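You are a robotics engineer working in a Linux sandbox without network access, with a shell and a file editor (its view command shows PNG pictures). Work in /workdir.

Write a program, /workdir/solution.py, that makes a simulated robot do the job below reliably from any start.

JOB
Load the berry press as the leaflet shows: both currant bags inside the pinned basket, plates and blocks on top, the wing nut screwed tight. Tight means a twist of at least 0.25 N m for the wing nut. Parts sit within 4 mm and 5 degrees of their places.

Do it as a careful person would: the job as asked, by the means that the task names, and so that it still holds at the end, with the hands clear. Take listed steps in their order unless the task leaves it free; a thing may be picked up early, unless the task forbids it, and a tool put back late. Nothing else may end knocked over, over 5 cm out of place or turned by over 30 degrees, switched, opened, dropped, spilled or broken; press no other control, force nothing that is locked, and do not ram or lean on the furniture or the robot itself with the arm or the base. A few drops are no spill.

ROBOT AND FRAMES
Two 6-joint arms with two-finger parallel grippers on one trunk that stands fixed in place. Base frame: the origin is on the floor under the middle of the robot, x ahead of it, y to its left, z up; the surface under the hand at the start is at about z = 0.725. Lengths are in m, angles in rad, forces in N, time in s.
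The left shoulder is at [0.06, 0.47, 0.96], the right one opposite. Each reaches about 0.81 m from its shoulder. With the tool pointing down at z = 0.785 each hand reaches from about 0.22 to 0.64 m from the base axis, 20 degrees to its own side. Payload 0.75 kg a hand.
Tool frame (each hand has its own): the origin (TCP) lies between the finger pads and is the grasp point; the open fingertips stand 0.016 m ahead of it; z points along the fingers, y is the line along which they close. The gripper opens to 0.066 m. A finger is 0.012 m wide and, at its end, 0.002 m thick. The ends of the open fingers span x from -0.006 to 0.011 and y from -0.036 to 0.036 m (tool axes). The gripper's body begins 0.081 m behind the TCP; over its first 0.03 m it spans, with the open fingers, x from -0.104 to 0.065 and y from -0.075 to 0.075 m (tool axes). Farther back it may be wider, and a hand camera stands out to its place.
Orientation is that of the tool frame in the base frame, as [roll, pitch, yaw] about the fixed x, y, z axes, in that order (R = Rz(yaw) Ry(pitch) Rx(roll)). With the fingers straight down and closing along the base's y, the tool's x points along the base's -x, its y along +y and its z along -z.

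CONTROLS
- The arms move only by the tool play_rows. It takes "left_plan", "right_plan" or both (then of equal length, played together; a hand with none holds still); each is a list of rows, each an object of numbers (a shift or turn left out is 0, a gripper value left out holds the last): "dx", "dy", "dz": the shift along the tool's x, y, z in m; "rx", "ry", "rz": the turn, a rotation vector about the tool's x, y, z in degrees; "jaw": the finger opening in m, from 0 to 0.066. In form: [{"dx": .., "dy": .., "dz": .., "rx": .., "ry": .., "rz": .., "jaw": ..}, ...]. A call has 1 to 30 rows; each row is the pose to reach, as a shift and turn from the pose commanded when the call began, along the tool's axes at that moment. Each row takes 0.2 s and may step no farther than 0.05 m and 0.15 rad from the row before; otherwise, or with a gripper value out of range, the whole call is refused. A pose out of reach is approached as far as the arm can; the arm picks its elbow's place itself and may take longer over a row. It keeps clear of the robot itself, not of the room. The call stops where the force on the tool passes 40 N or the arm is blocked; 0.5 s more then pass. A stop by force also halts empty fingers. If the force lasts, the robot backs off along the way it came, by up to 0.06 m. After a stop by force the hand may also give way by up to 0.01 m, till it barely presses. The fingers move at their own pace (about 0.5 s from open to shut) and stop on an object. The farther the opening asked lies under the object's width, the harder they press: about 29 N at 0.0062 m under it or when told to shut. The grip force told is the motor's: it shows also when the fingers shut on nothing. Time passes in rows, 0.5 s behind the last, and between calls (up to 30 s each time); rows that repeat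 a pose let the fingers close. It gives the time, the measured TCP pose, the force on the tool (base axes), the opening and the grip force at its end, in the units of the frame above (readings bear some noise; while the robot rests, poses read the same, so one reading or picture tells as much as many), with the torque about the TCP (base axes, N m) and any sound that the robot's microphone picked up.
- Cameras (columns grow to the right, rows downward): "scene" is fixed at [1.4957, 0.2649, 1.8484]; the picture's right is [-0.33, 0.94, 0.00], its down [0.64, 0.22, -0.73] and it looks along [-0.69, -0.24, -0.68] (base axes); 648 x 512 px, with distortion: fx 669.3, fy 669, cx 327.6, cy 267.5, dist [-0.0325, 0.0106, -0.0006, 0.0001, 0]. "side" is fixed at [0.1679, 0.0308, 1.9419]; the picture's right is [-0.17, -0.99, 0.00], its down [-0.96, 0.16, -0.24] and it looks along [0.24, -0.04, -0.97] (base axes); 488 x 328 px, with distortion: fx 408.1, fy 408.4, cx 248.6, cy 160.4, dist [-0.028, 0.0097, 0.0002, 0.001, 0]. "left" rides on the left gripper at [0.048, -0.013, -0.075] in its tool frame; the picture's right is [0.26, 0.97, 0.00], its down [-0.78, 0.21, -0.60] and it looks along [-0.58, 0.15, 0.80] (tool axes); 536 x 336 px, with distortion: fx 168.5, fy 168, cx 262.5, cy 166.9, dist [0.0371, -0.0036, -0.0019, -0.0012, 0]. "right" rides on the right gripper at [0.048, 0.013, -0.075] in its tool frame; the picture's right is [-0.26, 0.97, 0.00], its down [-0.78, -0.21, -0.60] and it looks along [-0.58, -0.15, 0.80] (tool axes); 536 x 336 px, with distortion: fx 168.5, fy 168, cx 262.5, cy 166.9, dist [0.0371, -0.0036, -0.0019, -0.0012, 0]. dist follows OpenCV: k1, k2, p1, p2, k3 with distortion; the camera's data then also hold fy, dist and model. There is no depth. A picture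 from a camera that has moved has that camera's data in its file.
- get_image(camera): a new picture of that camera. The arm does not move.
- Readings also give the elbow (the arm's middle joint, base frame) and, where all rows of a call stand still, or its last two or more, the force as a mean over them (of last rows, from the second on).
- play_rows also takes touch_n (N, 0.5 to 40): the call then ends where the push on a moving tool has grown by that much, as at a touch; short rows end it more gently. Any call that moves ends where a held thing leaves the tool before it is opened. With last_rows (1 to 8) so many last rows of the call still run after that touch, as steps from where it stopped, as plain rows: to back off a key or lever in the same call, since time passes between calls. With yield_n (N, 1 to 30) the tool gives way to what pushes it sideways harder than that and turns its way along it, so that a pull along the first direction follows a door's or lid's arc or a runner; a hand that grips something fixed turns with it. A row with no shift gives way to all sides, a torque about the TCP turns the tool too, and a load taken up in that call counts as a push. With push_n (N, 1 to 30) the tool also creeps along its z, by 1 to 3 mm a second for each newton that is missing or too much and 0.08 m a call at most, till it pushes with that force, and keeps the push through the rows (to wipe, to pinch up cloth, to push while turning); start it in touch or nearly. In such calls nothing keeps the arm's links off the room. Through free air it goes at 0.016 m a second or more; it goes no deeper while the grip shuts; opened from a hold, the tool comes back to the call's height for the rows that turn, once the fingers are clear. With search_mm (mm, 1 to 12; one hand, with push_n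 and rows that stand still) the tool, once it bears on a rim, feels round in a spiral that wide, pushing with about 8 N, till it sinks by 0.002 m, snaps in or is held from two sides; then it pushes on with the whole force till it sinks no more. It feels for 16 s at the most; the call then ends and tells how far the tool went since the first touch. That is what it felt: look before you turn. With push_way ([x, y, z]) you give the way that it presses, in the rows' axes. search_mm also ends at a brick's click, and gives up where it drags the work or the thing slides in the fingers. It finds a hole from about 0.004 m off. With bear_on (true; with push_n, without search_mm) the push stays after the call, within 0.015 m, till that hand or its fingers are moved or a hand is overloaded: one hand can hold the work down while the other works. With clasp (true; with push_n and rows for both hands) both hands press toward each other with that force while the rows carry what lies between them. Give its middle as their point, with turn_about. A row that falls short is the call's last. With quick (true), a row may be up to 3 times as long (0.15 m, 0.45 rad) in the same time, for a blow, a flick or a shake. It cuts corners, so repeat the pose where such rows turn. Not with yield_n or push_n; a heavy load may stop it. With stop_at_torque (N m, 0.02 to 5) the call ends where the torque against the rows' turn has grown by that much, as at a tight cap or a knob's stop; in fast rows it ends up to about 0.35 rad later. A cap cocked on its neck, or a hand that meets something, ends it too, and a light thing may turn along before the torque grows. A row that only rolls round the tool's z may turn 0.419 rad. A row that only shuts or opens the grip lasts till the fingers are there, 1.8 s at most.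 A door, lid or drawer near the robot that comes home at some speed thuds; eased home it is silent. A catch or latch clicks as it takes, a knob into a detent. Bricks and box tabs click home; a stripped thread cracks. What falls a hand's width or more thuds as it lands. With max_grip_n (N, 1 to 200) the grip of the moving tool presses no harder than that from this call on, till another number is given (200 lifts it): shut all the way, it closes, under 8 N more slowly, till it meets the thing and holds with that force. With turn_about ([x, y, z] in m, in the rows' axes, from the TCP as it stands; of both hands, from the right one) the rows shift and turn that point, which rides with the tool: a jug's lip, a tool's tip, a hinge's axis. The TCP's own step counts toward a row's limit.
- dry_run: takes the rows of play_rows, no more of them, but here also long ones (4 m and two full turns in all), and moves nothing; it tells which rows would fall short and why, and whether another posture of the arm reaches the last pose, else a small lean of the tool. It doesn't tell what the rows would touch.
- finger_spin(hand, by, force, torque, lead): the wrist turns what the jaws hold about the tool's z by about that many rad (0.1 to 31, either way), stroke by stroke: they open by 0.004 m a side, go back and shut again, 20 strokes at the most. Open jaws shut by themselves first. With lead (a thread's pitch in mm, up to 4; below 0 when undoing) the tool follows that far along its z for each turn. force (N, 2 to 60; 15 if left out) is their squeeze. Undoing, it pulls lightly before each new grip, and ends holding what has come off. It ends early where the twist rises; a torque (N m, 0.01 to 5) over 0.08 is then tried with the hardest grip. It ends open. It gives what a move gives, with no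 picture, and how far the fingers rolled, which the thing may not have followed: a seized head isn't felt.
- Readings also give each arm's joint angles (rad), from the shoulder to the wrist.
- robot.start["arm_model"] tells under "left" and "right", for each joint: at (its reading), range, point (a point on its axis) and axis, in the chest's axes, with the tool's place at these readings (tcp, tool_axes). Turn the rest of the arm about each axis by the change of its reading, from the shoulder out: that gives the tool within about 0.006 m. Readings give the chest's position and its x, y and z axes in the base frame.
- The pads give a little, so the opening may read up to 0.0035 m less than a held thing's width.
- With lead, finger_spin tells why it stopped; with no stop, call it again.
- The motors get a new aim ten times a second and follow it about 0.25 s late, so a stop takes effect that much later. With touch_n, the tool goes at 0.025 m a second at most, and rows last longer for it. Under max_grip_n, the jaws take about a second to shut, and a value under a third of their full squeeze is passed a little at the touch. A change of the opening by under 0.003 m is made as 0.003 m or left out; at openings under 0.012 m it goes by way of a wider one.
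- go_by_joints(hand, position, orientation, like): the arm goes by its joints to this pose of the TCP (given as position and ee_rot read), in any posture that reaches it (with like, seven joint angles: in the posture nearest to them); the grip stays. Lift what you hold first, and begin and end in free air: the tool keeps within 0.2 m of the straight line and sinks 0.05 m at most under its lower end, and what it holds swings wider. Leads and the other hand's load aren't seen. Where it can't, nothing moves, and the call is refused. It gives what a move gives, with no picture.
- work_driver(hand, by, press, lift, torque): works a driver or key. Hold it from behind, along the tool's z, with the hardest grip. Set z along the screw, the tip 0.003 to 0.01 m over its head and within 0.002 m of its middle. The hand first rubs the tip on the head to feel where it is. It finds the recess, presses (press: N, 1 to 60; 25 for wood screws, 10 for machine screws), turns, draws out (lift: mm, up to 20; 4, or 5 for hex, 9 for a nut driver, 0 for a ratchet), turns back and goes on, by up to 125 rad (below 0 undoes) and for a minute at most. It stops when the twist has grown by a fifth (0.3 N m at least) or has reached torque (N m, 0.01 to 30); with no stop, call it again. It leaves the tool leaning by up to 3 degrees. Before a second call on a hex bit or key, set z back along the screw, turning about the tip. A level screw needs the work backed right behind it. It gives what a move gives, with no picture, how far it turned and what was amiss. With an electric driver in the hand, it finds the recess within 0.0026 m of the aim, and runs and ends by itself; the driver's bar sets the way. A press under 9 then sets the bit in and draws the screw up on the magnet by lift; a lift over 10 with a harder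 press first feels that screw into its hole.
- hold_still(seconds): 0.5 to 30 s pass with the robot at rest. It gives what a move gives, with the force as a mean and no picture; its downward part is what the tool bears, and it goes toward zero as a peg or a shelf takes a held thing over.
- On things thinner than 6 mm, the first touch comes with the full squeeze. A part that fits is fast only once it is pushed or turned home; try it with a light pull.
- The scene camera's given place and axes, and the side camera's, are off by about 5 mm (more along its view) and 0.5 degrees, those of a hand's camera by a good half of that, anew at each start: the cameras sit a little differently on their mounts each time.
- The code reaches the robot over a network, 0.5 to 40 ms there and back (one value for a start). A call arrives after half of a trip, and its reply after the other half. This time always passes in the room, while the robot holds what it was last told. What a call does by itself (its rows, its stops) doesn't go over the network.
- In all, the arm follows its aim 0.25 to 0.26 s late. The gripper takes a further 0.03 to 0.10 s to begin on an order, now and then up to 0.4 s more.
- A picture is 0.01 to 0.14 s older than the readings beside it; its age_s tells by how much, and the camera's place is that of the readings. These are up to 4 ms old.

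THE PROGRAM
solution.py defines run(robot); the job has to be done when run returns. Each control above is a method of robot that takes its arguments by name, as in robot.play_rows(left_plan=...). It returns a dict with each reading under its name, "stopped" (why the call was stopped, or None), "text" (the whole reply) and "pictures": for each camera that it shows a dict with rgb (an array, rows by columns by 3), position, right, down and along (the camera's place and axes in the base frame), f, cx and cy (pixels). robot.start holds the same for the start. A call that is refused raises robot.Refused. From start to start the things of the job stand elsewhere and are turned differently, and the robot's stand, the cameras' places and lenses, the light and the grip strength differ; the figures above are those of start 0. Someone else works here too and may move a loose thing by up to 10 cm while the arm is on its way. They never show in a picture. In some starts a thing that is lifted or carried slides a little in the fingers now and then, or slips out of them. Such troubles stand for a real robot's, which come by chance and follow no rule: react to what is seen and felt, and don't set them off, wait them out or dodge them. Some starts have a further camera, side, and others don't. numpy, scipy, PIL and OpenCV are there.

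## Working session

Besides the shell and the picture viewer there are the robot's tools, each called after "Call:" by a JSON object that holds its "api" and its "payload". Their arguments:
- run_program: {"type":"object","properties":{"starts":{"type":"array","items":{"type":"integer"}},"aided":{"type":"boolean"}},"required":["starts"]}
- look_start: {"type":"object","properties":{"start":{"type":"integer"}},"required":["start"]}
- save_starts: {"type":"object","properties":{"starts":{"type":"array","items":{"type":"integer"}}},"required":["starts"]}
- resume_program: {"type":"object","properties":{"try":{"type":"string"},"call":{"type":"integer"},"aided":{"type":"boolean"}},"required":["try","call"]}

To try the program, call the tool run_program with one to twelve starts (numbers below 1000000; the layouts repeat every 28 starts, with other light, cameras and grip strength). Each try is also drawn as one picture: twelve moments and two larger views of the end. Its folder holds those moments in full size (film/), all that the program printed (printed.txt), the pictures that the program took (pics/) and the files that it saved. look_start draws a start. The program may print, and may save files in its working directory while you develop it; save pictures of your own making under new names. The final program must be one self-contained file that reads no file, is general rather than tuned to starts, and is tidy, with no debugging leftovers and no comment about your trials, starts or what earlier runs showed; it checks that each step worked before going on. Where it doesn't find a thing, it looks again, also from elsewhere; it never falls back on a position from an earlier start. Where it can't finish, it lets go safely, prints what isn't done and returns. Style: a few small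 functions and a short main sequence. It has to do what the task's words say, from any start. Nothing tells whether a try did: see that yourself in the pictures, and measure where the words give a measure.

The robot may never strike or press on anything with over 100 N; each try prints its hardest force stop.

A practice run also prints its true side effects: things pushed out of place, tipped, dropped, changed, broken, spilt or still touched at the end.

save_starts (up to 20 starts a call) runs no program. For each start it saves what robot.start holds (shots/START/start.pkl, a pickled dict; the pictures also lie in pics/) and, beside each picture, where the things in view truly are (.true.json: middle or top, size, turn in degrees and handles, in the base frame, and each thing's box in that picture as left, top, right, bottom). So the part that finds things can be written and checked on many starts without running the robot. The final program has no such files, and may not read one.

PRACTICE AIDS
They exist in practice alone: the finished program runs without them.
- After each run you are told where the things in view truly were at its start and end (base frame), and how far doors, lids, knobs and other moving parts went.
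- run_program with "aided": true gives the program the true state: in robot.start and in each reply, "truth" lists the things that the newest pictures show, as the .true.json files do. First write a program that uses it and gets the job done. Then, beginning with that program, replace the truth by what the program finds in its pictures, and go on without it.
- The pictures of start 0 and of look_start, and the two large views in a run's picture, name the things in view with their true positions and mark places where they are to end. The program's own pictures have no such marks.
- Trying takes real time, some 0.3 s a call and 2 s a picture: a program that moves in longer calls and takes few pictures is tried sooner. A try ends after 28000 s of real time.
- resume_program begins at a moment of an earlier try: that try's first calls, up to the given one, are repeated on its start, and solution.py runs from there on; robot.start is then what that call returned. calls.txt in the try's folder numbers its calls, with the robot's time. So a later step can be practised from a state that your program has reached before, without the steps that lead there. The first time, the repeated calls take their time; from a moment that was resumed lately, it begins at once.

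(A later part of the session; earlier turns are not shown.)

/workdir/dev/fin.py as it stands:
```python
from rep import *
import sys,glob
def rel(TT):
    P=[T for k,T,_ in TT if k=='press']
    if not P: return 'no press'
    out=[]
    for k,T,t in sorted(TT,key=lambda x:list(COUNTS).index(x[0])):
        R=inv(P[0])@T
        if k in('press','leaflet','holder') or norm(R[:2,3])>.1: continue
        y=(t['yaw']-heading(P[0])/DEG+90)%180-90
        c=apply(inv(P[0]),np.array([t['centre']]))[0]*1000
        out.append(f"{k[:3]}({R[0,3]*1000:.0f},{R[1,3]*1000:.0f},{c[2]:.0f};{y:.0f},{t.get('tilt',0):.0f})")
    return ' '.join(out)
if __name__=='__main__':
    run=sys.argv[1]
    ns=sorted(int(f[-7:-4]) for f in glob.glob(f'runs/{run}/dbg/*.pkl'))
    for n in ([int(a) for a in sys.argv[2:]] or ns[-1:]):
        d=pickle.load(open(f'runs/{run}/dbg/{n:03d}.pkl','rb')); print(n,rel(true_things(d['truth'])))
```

Call:
{"api": "run_program", "payload": {"starts": [112,113,114,115,116,117,118,119], "aided": true}}

```text
start 112: the program ran to its end; ended at 1493 s after 671 calls; force stops 0; side effects: none; picture: runs/021_start112/film.png
truly, at the start (base frame, m): berry press middle [0.55, -0.1, 0.812], turned -90.0 degrees; black-banded basket half middle [0.61, 0.106, 0.775], turned -90.0 degrees; green-banded basket half middle [0.483, 0.11, 0.775], turned 81.0 degrees; currant bag middle [0.652, -0.367, 0.761], turned -13.0 degrees; pressing plate middle [0.753, -0.478, 0.742], turned -63.0 degrees; pressing block middle [0.442, -0.258, 0.737], turned -126.0 degrees; locking pin middle [0.384, 0.198, 0.733], turned 11.0 degrees; currant bag middle [0.384, -0.152, 0.761], turned 90.0 degrees; pressing plate middle [0.547, -0.343, 0.742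], turned -97.0 degrees; pressing block middle [0.403, -0.335, 0.737], turned -89.0 degrees; locking pin middle [0.596, 0.251, 0.733], turned 90.0 degrees; wing nut middle [0.472, 0.419, 0.745], turned -24.0 degrees; pin holder middle [0.49, 0.285, 0.742], turned 0.0 degrees
truly, at the end (base frame, m): berry press middle [0.416, -0.024, 0.812], turned -114.0 degrees; black-banded basket half middle [0.452, -0.039, 0.809], turned -112.0 degrees; green-banded basket half middle [0.398, -0.017, 0.809], turned 67.0 degrees; currant bag middle [0.396, -0.016, 0.795], turned 67.0 degrees; pressing plate middle [0.396, -0.015, 0.848], turned 67.0 degrees; pressing block middle [0.418, -0.048, 0.871], turned 66.0 degrees; locking pin middle [0.454, 0.043, 0.848], turned -18.0 degrees; currant bag middle [0.455, -0.04, 0.795], turned -114.0 degrees; pressing plate middle [0.455, -0.041, 0.848], turned -113.0 degrees; pressing block middle [0.432, -0.008, 0.871], turned 67.0 degrees; locking pin middle [0.395, -0.099, 0.848], turned 86.0 degrees; wing nut middle [0.424, -0.028, 0.902], turned 74.0 degrees; pin holder middle [0.49, 0.285, 0.742], turned 0.0 degrees
[241] Not sure that the pin sits well.

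start 113: the program ran to its end; ended at 1386 s after 622 calls; force stops 0; side effects: none; picture: runs/021_start113/film.png
truly, at the start (base frame, m): berry press middle [0.434, -0.083, 0.812], turned -102.0 degrees; black-banded basket half middle [0.402, 0.119, 0.775], turned 165.0 degrees; green-banded basket half middle [0.503, 0.314, 0.775], turned -22.0 degrees; currant bag middle [0.277, -0.477, 0.761], turned 150.0 degrees; pressing plate middle [0.456, -0.339, 0.742], turned 92.0 degrees; pressing block middle [0.39, -0.502, 0.737], turned -21.0 degrees; locking pin middle [0.217, 0.237, 0.733], turned 141.0 degrees; currant bag middle [0.35, -0.26, 0.761], turned 159.0 degrees; pressing plate middle [0.57, -0.454, 0.742], turned -134.0 degrees; pressing block middle [0.242, -0.112, 0.737], turned 122.0 degrees; locking pin middle [0.593, 0.104, 0.733], turned -169.0 degrees; wing nut middle [0.283, 0.39, 0.745], turned 126.0 degrees; pin holder middle [0.34, 0.285, 0.742], turned 0.0 degrees; leaflet middle [0.731, -0.114, 0.858], turned -90.0 degrees
truly, at the end (base frame, m): berry press middle [0.368, -0.027, 0.812], turned -112.0 degrees; black-banded basket half middle [0.403, -0.041, 0.809], turned -113.0 degrees; green-banded basket half middle [0.35, -0.018, 0.809], turned 67.0 degrees; currant bag middle [0.407, -0.041, 0.795], turned -113.0 degrees; pressing plate middle [0.406, -0.04, 0.848], turned -113.0 degrees; pressing block middle [0.384, -0.007, 0.871], turned 67.0 degrees; locking pin middle [0.347, -0.1, 0.848], turned 52.0 degrees; currant bag middle [0.346, -0.016, 0.795], turned 67.0 degrees; pressing plate middle [0.347, -0.015, 0.848], turned 65.0 degrees; pressing block middle [0.369, -0.047, 0.871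], turned -113.0 degrees; locking pin middle [0.406, 0.041, 0.848], turned -29.0 degrees; wing nut middle [0.377, -0.03, 0.902], turned -83.0 degrees; pin holder middle [0.34, 0.285, 0.742], turned 0.0 degrees

start 114: the program ran to its end; ended at 1618 s after 748 calls; force stops 0; side effects: none; picture: runs/021_start114/film.png
truly, at the start (base frame, m): berry press middle [0.555, -0.106, 0.812], turned -98.0 degrees; black-banded basket half middle [0.587, 0.092, 0.775], turned -159.0 degrees; green-banded basket half middle [0.435, 0.124, 0.775], turned 87.0 degrees; currant bag middle [0.533, -0.337, 0.761], turned -107.0 degrees; pressing plate middle [0.466, -0.501, 0.742], turned 86.0 degrees; pressing block middle [0.344, 0.065, 0.737], turned 2.0 degrees; locking pin middle [0.472, 0.379, 0.733], turned -77.0 degrees; currant bag middle [0.751, -0.326, 0.761], turned 0.0 degrees; pressing plate middle [0.413, -0.346, 0.742], turned 179.0 degrees; pressing block middle [0.629, -0.447, 0.737], turned -172.0 degrees; locking pin middle [0.619, 0.192, 0.733], turned 110.0 degrees; wing nut middle [0.327, 0.3, 0.745], turned -159.0 degrees; pin holder middle [0.44, 0.285, 0.742], turned 0.0 degrees
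truly, at the end (base frame, m): berry press middle [0.362, -0.067, 0.812], turned -112.0 degrees; black-banded basket half middle [0.398, -0.08, 0.809], turned -112.0 degrees; green-banded basket half middle [0.345, -0.059, 0.809], turned 68.0 degrees; currant bag middle [0.341, -0.056, 0.795], turned 68.0 degrees; pressing plate middle [0.343, -0.057, 0.848], turned 68.0 degrees; pressing block middle [0.364, -0.087, 0.871], turned 68.0 degrees; locking pin middle [0.401, 0.002, 0.848], turned -18.0 degrees; currant bag middle [0.4, -0.084, 0.795], turned -112.0 degrees; pressing plate middle [0.402, -0.08, 0.848], turned -111.0 degrees; pressing block middle [0.376, -0.048, 0.871], turned 67.0 degrees; locking pin middle [0.343, -0.141, 0.848], turned 55.0 degrees; wing nut middle [0.371, -0.07, 0.902], turned -123.0 degrees; pin holder middle [0.44, 0.285, 0.742], turned 0.0 degrees
[53] Trying again: the right arm was stopped: stopped in row 6 (right hand): the arm was blocked; the commanded pose is now the measured one
[211] The block sits badly and is taken again.
[213] Trying again: the block is not where it was
[215] Trying again: the block is not where it was
[271] Not sure that the block sits well.

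start 115: the program ran to its end; ended at 1524 s after 675 calls; force stops 0; side effects: none; picture: runs/021_start115/film.png
truly, at the start (base frame, m): berry press middle [0.45, -0.05, 0.812], turned -90.0 degrees; black-banded basket half middle [0.519, 0.19, 0.775], turned -98.0 degrees; green-banded basket half middle [0.287, 0.367, 0.775], turned 85.0 degrees; currant bag middle [0.678, -0.275, 0.761], turned 102.0 degrees; pressing plate middle [0.557, -0.336, 0.742], turned -72.0 degrees; pressing block middle [0.553, -0.206, 0.737], turned 67.0 degrees; locking pin middle [0.304, 0.211, 0.733], turned 156.0 degrees; currant bag middle [0.337, -0.218, 0.761], turned -46.0 degrees; pressing plate middle [0.431, -0.349, 0.742], turned -84.0 degrees; pressing block middle [0.333, -0.322, 0.737], turned 57.0 degrees; locking pin middle [0.338, 0.113, 0.733], turned -173.0 degrees; wing nut middle [0.642, 0.308, 0.745], turned 9.0 degrees; pin holder middle [0.39, 0.335, 0.742], turned 0.0 degrees; leaflet middle [0.764, 0.038, 0.858], turned -88.0 degrees
truly, at the end (base frame, m): berry press middle [0.387, 0.005, 0.812], turned -88.0 degrees; black-banded basket half middle [0.425, 0.008, 0.809], turned -88.0 degrees; green-banded basket half middle [0.367, 0.005, 0.809], turned 92.0 degrees; currant bag middle [0.365, 0.005, 0.795], turned 92.0 degrees; pressing plate middle [0.429, 0.008, 0.848], turned -88.0 degrees; pressing block middle [0.397, 0.029, 0.871], turned 92.0 degrees; locking pin middle [0.398, -0.07, 0.848], turned 71.0 degrees; currant bag middle [0.429, 0.009, 0.795], turned -87.0 degrees; pressing plate middle [0.365, 0.007, 0.848], turned 91.0 degrees; pressing block middle [0.399, -0.013, 0.871], turned -87.0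 degrees; locking pin middle [0.394, 0.083, 0.848], turned -11.0 degrees; wing nut middle [0.396, 0.006, 0.902], turned -114.0 degrees; pin holder middle [0.39, 0.335, 0.742], turned 0.0 degrees
[41] Trying again: the bag is not well between the fingers
[44] Trying again: the bag is not well between the fingers
[47] Trying again: the bag is not well between the fingers
[50] Trying again: the bag is not well between the fingers
[53] Trying again: the bag is not well between the fingers
[56] Trying again: the bag is not well between the fingers
[59] Trying again: the bag is not well between the fingers
[62] Trying again: the bag is not well between the fingers
[65] Trying again: the bag is not well between the fingers
[67] Trying again: the bag is not where it was

start 116: the program ran to its end; ended at 6924 s after 2536 calls; force stops 0; side effects: bp pin1 on the floor; picture: runs/021_start116/film.png
truly, at the start (base frame, m): berry press middle [0.543, -0.107, 0.812], turned -100.0 degrees; black-banded basket half middle [0.599, 0.214, 0.775], turned -11.0 degrees; green-banded basket half middle [0.384, 0.117, 0.775], turned -51.0 degrees; currant bag middle [0.684, -0.381, 0.761], turned -3.0 degrees; pressing plate middle [0.569, -0.341, 0.742], turned 105.0 degrees; pressing block middle [0.342, -0.196, 0.737], turned 115.0 degrees; locking pin middle [0.585, 0.375, 0.733], turned -66.0 degrees; currant bag middle [0.351, -0.322, 0.761], turned -92.0 degrees; pressing plate middle [0.389, -0.507, 0.742], turned -131.0 degrees; pressing block middle [0.467, -0.335, 0.737], turned 155.0 degrees; locking pin middle [0.316, 0.272, 0.733], turned 46.0 degrees; wing nut middle [0.431, 0.389, 0.745], turned 16.0 degrees; pin holder middle [0.44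, 0.285, 0.742], turned 0.0 degrees
truly, at the end (base frame, m): berry press middle [0.399, -0.02, 0.812], turned -103.0 degrees; black-banded basket half middle [0.436, -0.028, 0.809], turned -103.0 degrees; green-banded basket half middle [0.38, -0.016, 0.809], turned 77.0 degrees; currant bag middle [0.44, -0.027, 0.795], turned -103.0 degrees; pressing plate middle [0.569, -0.341, 0.742], turned 105.0 degrees; pressing block middle [0.342, -0.196, 0.737], turned 115.0 degrees; locking pin middle [0.585, 0.375, 0.733], turned -66.0 degrees; currant bag middle [0.375, -0.014, 0.795], turned 74.0 degrees; pressing plate middle [0.389, -0.507, 0.742], turned -131.0 degrees; pressing block middle [0.467, -0.335, 0.737], turned 155.0 degrees; wing nut middle [0.431, 0.389, 0.745], turned 16.0 degrees; pin holder middle [0.44, 0.285, 0.742], turned 0.0 degrees
[44] Trying again: the right arm was stopped: stopped in row 1 (right hand): the held thing left the tool; the commanded pose is now the measured one
[78] Trying again: the black is not where it was
[114] Trying again: the left arm was stopped: stopped in row 10 (left hand): the held thing left the tool; the commanded pose is now the measured one
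[145] Trying again: not found: pin
[176] Trying again: not found: pin
[207] Trying again: not found: pin
[238] Trying again: not found: pin
[269] Trying again: not found: pin
[300] Trying again: not found: pin
[331] Trying again: not found: pin
[362] Trying again: not found: pin
[393] Trying again: not found: pin
[424] Trying again: not found: pin
[455] Trying again: not found: pin
[486] Trying again: not found: pin
[517] Trying again: not found: pin
[548] Trying again: not found: pin
[579] Trying again: not found: pin
[610] Trying again: not found: pin
[641] Trying again: not found: pin
[672] Trying again: not found: pin
[703] Trying again: not found: pin
[734] Trying again: not found: pin
[765] Trying again: not found: pin
[796] Trying again: not found: pin
[827] Trying again: not found: pin
[858] Trying again: not found: pin
[889] Trying again: not found: pin
[920] Trying again: not found: pin
[951] Trying again: not found: pin
[982] Trying again: not found: pin
[1013] Trying again: not found: pin
[1044] Trying again: not found: pin
[1075] Trying again: not found: pin
[1106] Trying again: not found: pin
[1137] Trying again: not found: pin
[1137] Not done: gave up on the step 'install'

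start 117: the program ran to its end; ended at 1394 s after 616 calls; force stops 0; side effects: none; picture: runs/021_start117/film.png
truly, at the start (base frame, m): berry press middle [0.451, -0.1, 0.812], turned -90.0 degrees; black-banded basket half middle [0.48, 0.113, 0.775], turned 76.0 degrees; green-banded basket half middle [0.32, 0.13, 0.775], turned -45.0 degrees; currant bag middle [0.572, -0.316, 0.761], turned -89.0 degrees; pressing plate middle [0.27, -0.24, 0.742], turned -87.0 degrees; pressing block middle [0.282, -0.063, 0.737], turned 11.0 degrees; locking pin middle [0.35, 0.373, 0.733], turned 50.0 degrees; currant bag middle [0.441, -0.283, 0.761], turned 139.0 degrees; pressing plate middle [0.493, -0.439, 0.742], turned -3.0 degrees; pressing block middle [0.316, -0.447, 0.737], turned 55.0 degrees; locking pin middle [0.623, 0.38, 0.733], turned -71.0 degrees; wing nut middle [0.489, 0.28, 0.745], turned -79.0 degrees; pin holder middle [0.39, 0.285, 0.742], turned 0.0 degrees
truly, at the end (base frame, m): berry press middle [0.349, -0.015, 0.812], turned -91.0 degrees; black-banded basket half middle [0.387, -0.015, 0.809], turned -92.0 degrees; green-banded basket half middle [0.329, -0.013, 0.809], turned 88.0 degrees; currant bag middle [0.327, -0.012, 0.795], turned 90.0 degrees; pressing plate middle [0.326, -0.012, 0.848], turned 88.0 degrees; pressing block middle [0.359, -0.033, 0.871], turned -92.0 degrees; locking pin middle [0.356, -0.092, 0.848], turned 69.0 degrees; currant bag middle [0.391, -0.016, 0.795], turned -91.0 degrees; pressing plate middle [0.391, -0.014, 0.848], turned -92.0 degrees; pressing block middle [0.358, 0.008, 0.871], turned -91.0 degrees; locking pin middle [0.36, 0.062, 0.848], turned -7.0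 degrees; wing nut middle [0.358, -0.015, 0.902], turned -119.0 degrees; pin holder middle [0.39, 0.285, 0.742], turned 0.0 degrees

start 118: the program ran to its end; ended at 2152 s after 1076 calls; force stops 0; side effects: none; picture: runs/021_start118/film.png
truly, at the start (base frame, m): berry press middle [0.468, -0.11, 0.812], turned 93.0 degrees; black-banded basket half middle [0.566, 0.154, 0.775], turned -89.0 degrees; green-banded basket half middle [0.387, 0.097, 0.775], turned 165.0 degrees; currant bag middle [0.628, -0.295, 0.761], turned -7.0 degrees; pressing plate middle [0.651, -0.434, 0.742], turned -150.0 degrees; pressing block middle [0.339, -0.296, 0.737], turned 66.0 degrees; locking pin middle [0.343, 0.346, 0.733], turned -14.0 degrees; currant bag middle [0.52, -0.289, 0.761], turned 93.0 degrees; pressing plate middle [0.438, -0.474, 0.742], turned 98.0 degrees; pressing block middle [0.321, -0.426, 0.737], turned -1.0 degrees; locking pin middle [0.331, 0.211, 0.733], turned -86.0 degrees; wing nut middle [0.604, 0.377, 0.745], turned 59.0 degrees; pin holder middle [0.44, 0.285, 0.742], turned 0.0 degrees
truly, at the end (base frame, m): berry press middle [0.379, -0.066, 0.812], turned 54.0 degrees; black-banded basket half middle [0.348, -0.044, 0.809], turned 55.0 degrees; green-banded basket half middle [0.396, -0.077, 0.809], turned -125.0 degrees; currant bag middle [0.397, -0.078, 0.795], turned -125.0 degrees; pressing plate middle [0.399, -0.08, 0.848], turned -126.0 degrees; pressing block middle [0.383, -0.043, 0.871], turned 55.0 degrees; locking pin middle [0.416, 0.003, 0.848], turned -28.0 degrees; currant bag middle [0.346, -0.042, 0.795], turned 55.0 degrees; pressing plate middle [0.346, -0.042, 0.848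], turned 54.0 degrees; pressing block middle [0.361, -0.078, 0.871], turned -125.0 degrees; locking pin middle [0.328, -0.123, 0.848], turned 31.0 degrees; wing nut middle [0.372, -0.06, 0.902], turned -124.0 degrees; pin holder middle [0.44, 0.285, 0.742], turned 0.0 degrees
[27] Trying again: the bag is not where it was
[123] Trying again: the left arm was stopped: it fell short
[130] Trying again: the left arm was stopped: it fell short
[137] Trying again: the left arm was stopped: it fell short
[143] Trying again: the left arm was stopped: it fell short
[150] Trying again: the left arm was stopped: it fell short
[157] Trying again: the left arm was stopped: it fell short
[163] Trying again: the left arm was stopped: it fell short
[169] Trying again: the left arm was stopped: it fell short
[175] Trying again: the left arm was stopped: it fell short
[182] Trying again: the left arm was stopped: it fell short
[188] Trying again: the left arm was stopped: it fell short
[194] Trying again: the left arm was stopped: it fell short
[200] Trying again: the left arm was stopped: it fell short
[206] Trying again: the left arm was stopped: it fell short
[212] Trying again: the left arm was stopped: it fell short
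[218] Trying again: the left arm was stopped: it fell short
[225] Trying again: the left arm was stopped: it fell short
[231] Trying again: the left arm was stopped: it fell short
[237] Trying again: the left arm was stopped: it fell short
[244] Trying again: the left arm was stopped: it fell short
[250] Trying again: the left arm was stopped: it fell short
[256] Trying again: the left arm was stopped: it fell short
[262] Trying again: the left arm was stopped: it fell short

start 119: the program ran to its end; ended at 1419 s after 606 calls; force stops 0; side effects: none; picture: runs/021_start119/film.png
truly, at the start (base frame, m): berry press middle [0.459, -0.028, 0.812], turned -6.0 degrees; black-banded basket half middle [0.25, -0.001, 0.775], turned 103.0 degrees; green-banded basket half middle [0.302, 0.183, 0.775], turned -29.0 degrees; currant bag middle [0.545, -0.298, 0.761], turned -76.0 degrees; pressing plate middle [0.509, -0.423, 0.742], turned 36.0 degrees; pressing block middle [0.328, -0.223, 0.737], turned -40.0 degrees; locking pin middle [0.438, 0.324, 0.733], turned 11.0 degrees; currant bag middle [0.424, -0.279, 0.761], turned 67.0 degrees; pressing plate middle [0.221, -0.207, 0.742], turned 86.0 degrees; pressing block middle [0.33, -0.343, 0.737], turned 161.0 degrees; locking pin middle [0.578, 0.315, 0.733], turned -149.0 degrees; wing nut middle [0.47, 0.19, 0.745], turned -52.0 degrees; pin holder middle [0.34, 0.335, 0.742], turned 0.0 degrees; leaflet middle [0.738, -0.073, 0.858], turned -91.0 degrees
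truly, at the end (base frame, m): berry press middle [0.402, 0.003, 0.812], turned -5.0 degrees; black-banded basket half middle [0.404, 0.042, 0.809], turned -4.0 degrees; green-banded basket half middle [0.4, -0.016, 0.809], turned 175.0 degrees; currant bag middle [0.4, -0.021, 0.795], turned 175.0 degrees; pressing plate middle [0.4, -0.018, 0.848], turned 175.0 degrees; pressing block middle [0.382, 0.014, 0.871], turned 176.0 degrees; locking pin middle [0.479, 0.007, 0.848], turned -4.0 degrees; currant bag middle [0.406, 0.045, 0.795], turned -5.0 degrees; pressing plate middle [0.406, 0.045, 0.848], turned -5.0 degrees; pressing block middle [0.425, 0.013, 0.871], turned -5.0 degrees; locking pin middle [0.325, 0.02, 0.848], turned 77.0 degrees; wing nut middle [0.403, 0.012, 0.902], turned 72.0 degrees; pin holder middle [0.34, 0.335, 0.742], turned 0.0 degrees
[115] Trying again: the right arm was stopped: stopped in row 3 (right hand): the held thing left the tool; the commanded pose is now the measured one
[119] Trying again: the right arm was stopped: stopped in row 3 (right hand): the held thing left the tool; the commanded pose is now the measured one
```

```bash
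cd /workdir; for r in runs/021_*; do echo $r $(tail -1 $r/log.txt) $(stat -c %y $r/solution.py | cut -c12-19); ./py dev/fin.py $(basename $r); done; ./lg 021_start116 38 50; ./lg 021_start116 108 116
```

```text
runs/021_start112 END 1209s 06:06:26
241 bla(0,3,85;2,0) gre(0,-2,85;1,0) bag(0,0,71;1,0) bag(-1,1,71;0,0) pla(-1,-0,124;1,0) pla(0,2,124;1,0) blo(21,2,147;0,0) blo(-21,-1,147;1,0) nut(0,-1,178;8,0) pin(-77,-2,124;-84,0) pin(77,2,124;20,0)
runs/021_start113 END 1105s 06:06:26
220 bla(-1,1,85;-1,0) gre(-1,-3,85;-1,0) bag(-2,0,71;-1,0) bag(-1,-3,71;-1,0) pla(-3,-0,124;-1,0) pla(-2,-3,124;-3,0) blo(-25,-2,147;-1,0) blo(18,-1,147;-1,0) nut(-1,-0,178;29,0) pin(76,-2,124;-16,0) pin(-77,0,124;83,0)
runs/021_start114 END 1242s 06:06:53
271 bla(-1,2,85;0,0) gre(-1,-1,85;0,0) bag(-2,-2,71;0,0) bag(2,1,71;0,0) pla(-2,0,124;0,0) pla(-2,1,124;1,0) blo(18,-0,147;0,0) blo(-23,-4,147;-1,0) nut(-1,-0,178;-11,0) pin(-79,1,124;-86,0) pin(76,1,124;-13,0)
runs/021_start115 END 1162s 06:06:48
230 bla(-2,2,85;0,0) gre(-1,-2,85;0,0) bag(-1,0,70;0,0) bag(-2,1,70;1,0) pla(-2,2,123;0,0) pla(-2,-0,123;-1,0) blo(-24,1,146;0,0) blo(18,2,146;1,0) nut(-1,-0,178;-26,0) pin(75,-1,123;-21,0) pin(-78,0,123;77,0)
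runs/021_start116 END 3565s 06:06:47
999 bla(-1,1,85;0,0) gre(0,-2,85;0,0) bag(-2,1,70;0,0) bag(1,-3,70;-3,0)
runs/021_start117 END 1100s 06:06:22
217 bla(-1,1,85;-1,0) gre(-1,-3,85;-1,0) bag(-3,-0,71;1,0) bag(0,1,71;0,0) pla(-2,-2,124;-1,0) pla(-2,1,124;-1,0) blo(18,1,147;-1,0) blo(-23,-1,147;0,0) nut(-0,-1,178;-28,0) pin(77,-1,124;-20,0) pin(-77,0,124;84,0)
runs/021_start118 END 1586s 06:06:55
368 bla(0,2,85;1,0) gre(1,-3,85;1,0) bag(0,0,71;1,0) bag(1,-0,71;1,0) pla(0,-3,124;0,0) pla(0,0,124;0,0) blo(21,1,147;1,0) blo(-20,-2,147;1,0) nut(1,-0,178;2,0) pin(78,1,124;-82,0) pin(-76,-2,124;-23,0)
runs/021_start119 END 1112s 06:06:27
203 bla(-1,3,85;1,0) gre(-0,-2,85;0,0) bag(0,-2,70;0,0) bag(0,1,70;0,0) pla(-0,0,123;0,0) pla(0,2,123;0,0) blo(-21,-0,146;1,0) blo(22,2,146;0,0) nut(0,-0,178;77,0) pin(76,1,123;1,0) pin(-78,1,123;82,0)
 38 r [378 24 56] w6.1 
 39 r [373 35 56] w6.5 
 40 r [363 48 57] w6.8 
 41 r [348 48 58] w7.9 
 42 r [342 50 59] w8.3 
 43 r [330 49 61] w8.3 
 44 r [323 48 64] w7.9 
STOP play_rows stopped in row 1 (right hand): the held thing left the tool; the commanded pose is now the measured one
PRINT Trying again: the right arm was stopped: stopped in row 1 (right hand): the held thing left the tool; the commanded pose is now the measured one
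>> recover c104 
>> let_go c104 
>> fetch_press c106 
 45 r [370 -17 281] w65.9
>> install c108 
 46 r [ 355 -321 208] w65.9
>> take c110 bag right cost 2.2 seat (1, 0) contact [-24. 28.38 55. ] toolz [0.49, 0.1, -0.87] spare 0.016 rough False
 47 r [ 345 -296 118] w59.0
 48 r [ 343 -294 84] w59.0
 49 r [ 343 -295 93] w41.8 *bag:.42 hand (-1.1 -0.5 0.7 0.1 -0.6 -0.5)
>> lower c119 
 50 r [355 -38 186] w41.8 *bag:.30 hand (-1.1 -0.5 0.7 0.1 -0.7 -0.5) goal (-16.0 2.6 85.7 -0.0 0.2 0.4)
108 l [347 -7 181] w30.2
>> review c270 
109 l [419 8 247] w65.9
110 l [386 10 247] w65.9
 seat bag 1 ok est(0.1 -1.9 33.0 2.3 -0.0 177.1) true(1.2 -2.8 34.5 0.0 0.0 177.0) tilt 0
 seat bag 0 ok est(-3.4 0.7 34.1 -0.4 0.9 -1.0) true(-2.4 0.5 34.5 0.0 0.0 0.0) tilt 0
 seat green 1 ok est(0.9 0.7 33.8 0.1 -0.6 179.5) true(0.4 -1.9 34.5 -0.0 -0.0 -180.0) tilt 0
>> install c276 
111 l [335 257 171] w65.9
>> take c278 pin left cost 1.4 seat (1, 80) contact [ 0. 0. 52.] toolz [-0.0, -0.84, -0.54] spare 0.016 rough False
112 l [334 249 65] w32.0
113 l [332 250 33] w32.0
114 l [333 251 42] w14.4 *pin:.38 hand (0.8 0.8 1.0 -0.1 0.3 0.4)
>> lower c286 
STOP play_rows stopped in row 10 (left hand): the held thing left the tool; the commanded pose is now the measured one
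SOUND ['heard: thud, thud, thud, thud']
PRINT Trying again: the left arm was stopped: stopped in row 10 (left hand): the held thing left the tool; the commanded pose is now the measured one
>> recover c288 
>> let_go c288 
>> install c290 
115 l [335 259 203] w65.9
116 l [258 96 252] w65.9
```

View /workdir/runs/021_start112/film.png

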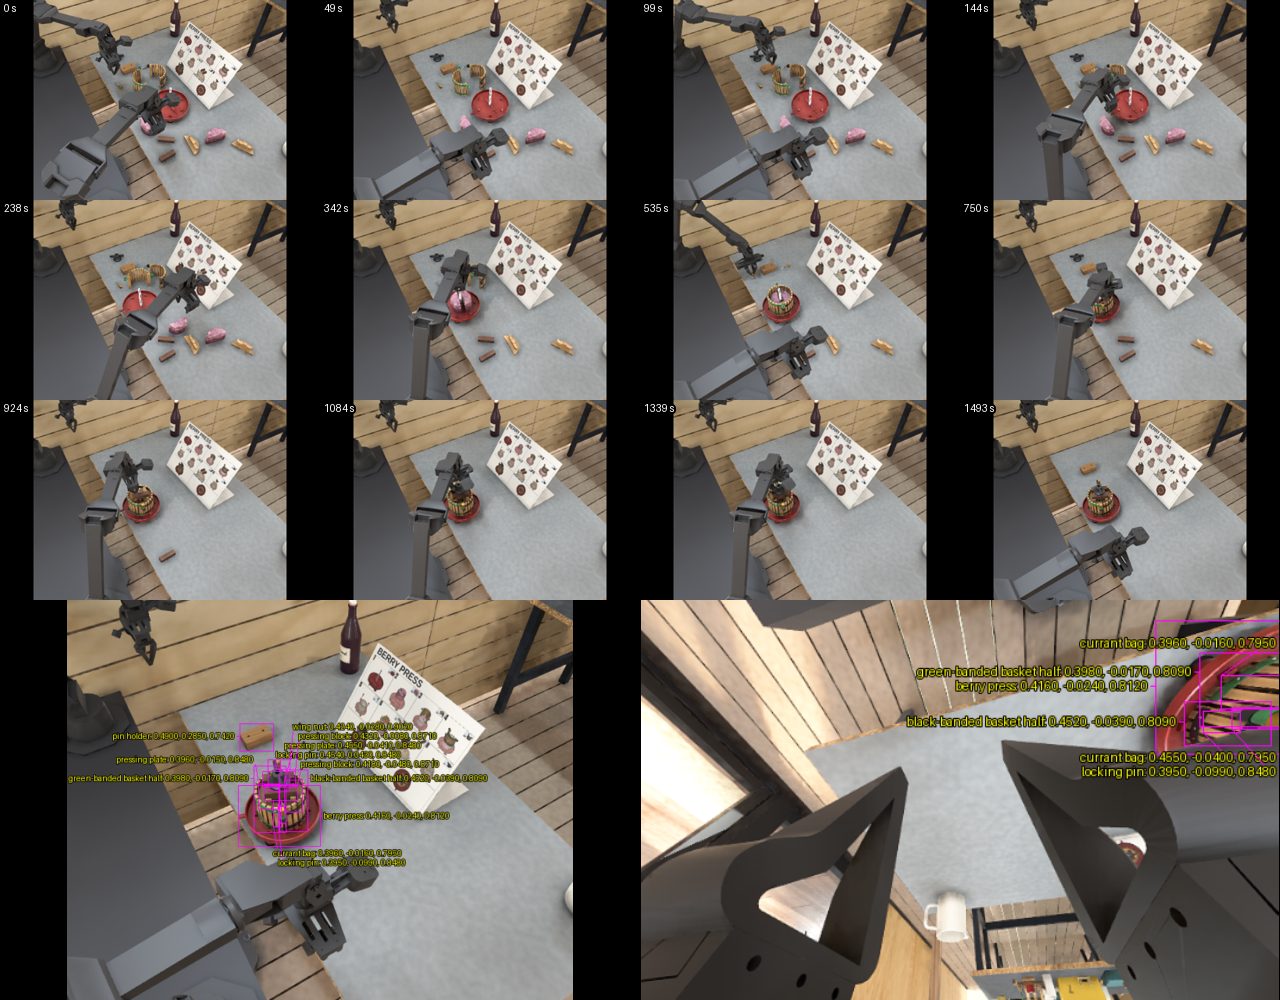

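```bash
cd /workdir; ./lg 021_start119 111 124 full; grep -E "^(28[3-9]|290) " runs/021_start116/calls.txt; for r in runs/021_*; do echo $r; grep -B1 SOUND $r/log.txt | cut -c1-150|head -12; done; grep -A70 ">> screw" runs/021_start112/log.txt | grep -E "nut|yaw" | head -30 | cut -c1-120; echo; grep -E "^   (nut|yaw)" runs/021_start112/log.txt | tail -22
```

```text
111 r [385 -19 247] w66.0 pre:.30 bla:.43 gre:.39 bag:.46 pla:.54 pla:.68 pin:.22
112 r [393 3 251] w66.0 pre:.39 bla:.48 gre:.50 bag:.44 bag:.13 pla:.41 nut:.67 pin:.56 pin:.54
 seat bag 0 ok est(-0.5 2.0 32.4 -0.1 -0.4 -0.6) true(0.3 1.2 34.5 0.0 0.0 0.0) tilt 0
 seat bag 1 ok est(-1.2 -0.9 35.0 1.4 0.4 179.4) true(0.1 -2.1 34.5 0.0 0.0 180.0) tilt 0
 seat plate 1 ok est(-0.5 1.2 106.6 -0.4 -1.4 180.0) true(-0.2 0.4 106.5 0.0 0.0 180.0) tilt 0
>> install c277 
113 r [ 232 -207 182] w66.0 pla:.72 blo:.73
>> take c279 plate right cost 2.8 seat None contact [ 0. 29. 35.] toolz [0.0, 0.09, -1.0] spare 0.016 rough True
114 r [ 217 -206 98] w34.0 pla:.40
115 r [ 219 -207 65] w34.0 pla:.36
STOP play_rows stopped in row 3 (right hand): the held thing left the tool; the commanded pose is now the measured one
PRINT Trying again: the right arm was stopped: stopped in row 3 (right hand): the held thing left the tool; the commanded pose is now the measured one
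>> recover c288 
>> let_go c288 
>> install c290 
116 r [ 235 -207 203] w66.0 pla:.70 blo:.75
117 r [ 232 -208 181] w66.0 pla:.73 blo:.74
>> take c295 plate right cost 2.8 seat None contact [ 0. 29. 35.] toolz [0.0, 0.09, -1.0] spare 0.016 rough True
118 r [ 216 -207 98] w34.0 pla:.42
119 r [ 219 -208 65] w34.0 pla:.36
STOP play_rows stopped in row 3 (right hand): the held thing left the tool; the commanded pose is now the measured one
PRINT Trying again: the right arm was stopped: stopped in row 3 (right hand): the held thing left the tool; the commanded pose is now the measured one
>> recover c304 
>> let_go c304 
>> install c306 
120 r [ 235 -209 202] w66.0 pla:.71 blo:.74
121 r [ 232 -209 180] w66.0 pla:.70 blo:.77
>> take c311 plate right cost 2.8 seat None contact [ 0. 29. 35.] toolz [0.0, 0.09, -1.0] spare 0.016 rough True
122 r [ 216 -208 96] w34.0 pla:.41
123 r [ 219 -209 65] w34.0 pla:.36
124 r [ 220 -209 75] w16.9 *pla:.29 hand (-0.7 -0.2 0.1 -0.2 -2.0 -0.3)
>> lower c320 
283 605.1 s play_rows
284 606.4 s play_rows
285 607.9 s play_rows
286 607.9 s get_image
287 611.5 s play_rows
288 612.3 s go_by_joints
289 613.6 s play_rows
290 615.4 s play_rows
runs/021_start112
runs/021_start113
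runs/021_start114
runs/021_start115
runs/021_start116
STOP play_rows stopped in row 10 (left hand): the held thing left the tool; the commanded pose is now the measured one
SOUND ['heard: thud, thud, thud, thud']
runs/021_start117
runs/021_start118
runs/021_start119
214 c526 894s r [422 -27 229] w50.0 pre:0.33 bla:0.47 gre:0.36 pla:0.30 pla:0.29 blo:0.42 blo:0.35 nut:0.36 pin:0.32
   yaw -84 j6 2.33 tq 0.06 z 30.0
   yaw -86 j6 2.36 tq 0.06 z 30.2
   yaw -88 j6 2.39 tq 0.08 z 30.7
   yaw -90 j6 2.43 tq 0.07 z 31.0
   nut (425.5 -27.7 168.4 0.2 0.2 -44.6) [([0.425, -0.027, 0.913], 136.0)]
215 c534 910s r [429 -32 229] w50.0 pre:0.35 bla:0.47 gre:0.37 pla:0.52 pla:0.45 blo:0.30 blo:0.44 nut:0.31 pin:0.53
216 c537 916s r [421 -28 230] w50.0 pre:0.33 bla:0.47 gre:0.39 pla:0.33 pla:0.31 blo:0.39 blo:0.25 nut:0.35 pin:0.36
   yaw -84 j6 2.33 tq 0.05 z 31.0
   yaw -86 j6 2.36 tq 0.08 z 31.2
   yaw -88 j6 2.40 tq 0.06 z 31.3
   yaw -90 j6 2.43 tq 0.07 z 31.4
   nut (425.3 -27.5 168.2 0.2 0.1 -35.5) [([0.425, -0.027, 0.912], -38.0)]
217 c545 934s r [428 -32 230] w50.0 pre:0.31 bla:0.49 gre:0.34 pla:0.58 pla:0.48 blo:0.33 blo:0.35 nut:0.29 pin:0.42
218 c548 940s r [420 -27 233] w50.0 pre:0.32 bla:0.45 gre:0.37 pla:0.32 pla:0.32 blo:0.35 blo:0.30 nut:0.37 pin:0.51 pin
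   yaw -82 j6 2.29 tq 0.06 z 31.1
   yaw -86 j6 2.37 tq 0.06 z 31.3
   yaw -88 j6 2.40 tq 0.06 z 32.6
   yaw -90 j6 2.44 tq 0.03 z 31.7
   nut (425.3 -27.6 167.6 0.0 -0.0 -31.9) [([0.425, -0.027, 0.911], 147.0)]
219 c556 958s r [428 -34 229] w50.0 pre:0.34 bla:0.49 gre:0.36 pla:0.56 pla:0.52 blo:0.33 blo:0.45 nut:0.30
220 c559 964s r [420 -28 229] w50.0 pre:0.33 bla:0.45 gre:0.38 pla:0.34 pla:0.33 blo:0.38 blo:0.24 nut:0.39 pin:0.36
   yaw -83 j6 2.30 tq 0.06 z 31.6
   yaw -86 j6 2.36 tq 0.1 z 31.5
   yaw -88 j6 2.40 tq 0.02 z 31.8
   yaw -90 j6 2.43 tq 0.08 z 32.0
   nut (425.3 -27.5 166.7 0.1 0.0 -32.7) [([0.425, -0.027, 0.91], -34.0)]
221 c567 981s r [430 -31 230] w50.0 pre:0.37 bla:0.50 gre:0.37 pla:0.54 pla:0.49 blo:0.31 blo:0.41 nut:0.32 pin:0.50
222 c570 987s r [420 -27 229] w50.0 pre:0.31 bla:0.45 gre:0.38 pla:0.30 pla:0.29 blo:0.37 blo:0.25 nut:0.37 pin:0.54 pin
   yaw -82 j6 2.29 tq 0.05 z 31.2

   yaw -86 j6 2.37 tq 0.03 z 31.3
   yaw -88 j6 2.40 tq 0.04 z 31.8
   yaw -90 j6 2.43 tq 0.09 z 31.1
   nut (425.1 -27.4 162.1 0.0 0.0 -31.9) [([0.425, -0.027, 0.906], 147.0)]
   yaw -83 j6 2.30 tq 0.07 z 31.3
   yaw -86 j6 2.36 tq 0.04 z 30.3
   yaw -88 j6 2.39 tq 0.08 z 29.8
   yaw -90 j6 2.43 tq 0.0 z 33.4
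   nut (425.1 -27.4 161.5 0.1 0.0 -33.4) [([0.425, -0.027, 0.905], -35.0)]
   yaw -83 j6 2.30 tq 0.07 z 31.3
   yaw -86 j6 2.36 tq 0.05 z 31.6
   yaw -88 j6 2.40 tq 0.06 z 31.5
   yaw -90 j6 2.44 tq 0.04 z 31.1
   nut (425.1 -27.4 160.6 0.0 0.1 -32.4) [([0.425, -0.027, 0.904], 147.0)]
   yaw -83 j6 2.30 tq 0.04 z 31.3
   yaw -86 j6 2.36 tq 0.03 z 31.4
   yaw -88 j6 2.39 tq 0.1 z 31.5
   yaw -90 j6 2.43 tq 0.08 z 29.2
   nut (425.1 -27.4 159.3 0.0 0.1 -33.1) [([0.425, -0.027, 0.903], -34.0)]
   yaw 16 j6 0.58 tq 0.11 z 30.7
   yaw 16 j6 0.57 tq 1.09 z 30.3
   nut (425.0 -27.4 158.6 0.1 0.0 -34.0) [([0.425, -0.027, 0.902], 144.0)]
```

```bash
cd /workdir; ls; wc -l src/*.py; ls runs | tail -20
```

```text
__pycache__
dev
explib.py
lg
lg.py
mk.sh
mont.py
pics
py
runs
shots
solution.py
src
start0
top.py
tr.py
v
   79 src/a_geom.py
  123 src/b_shapes.py
  268 src/c_vision.py
  303 src/d_world.py
  160 src/e_arm.py
   88 src/f_plan.py
  116 src/g_grasp.py
  143 src/h_move.py
  237 src/i_job.py
   11 src/k_run.py
   19 src/t_ctl.py
   10 src/t_survey.py
   17 src/y_truth.py
   86 src/z_dbg.py
 1660 total
014_start15
014_start17
014_start21
014_start26
014_start7
015_start21
016_start21
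017_start21
018_start21
019_start21
020_start10
020_start49
021_start112
021_start113
021_start114
021_start115
021_start116
021_start117
021_start118
021_start119
```

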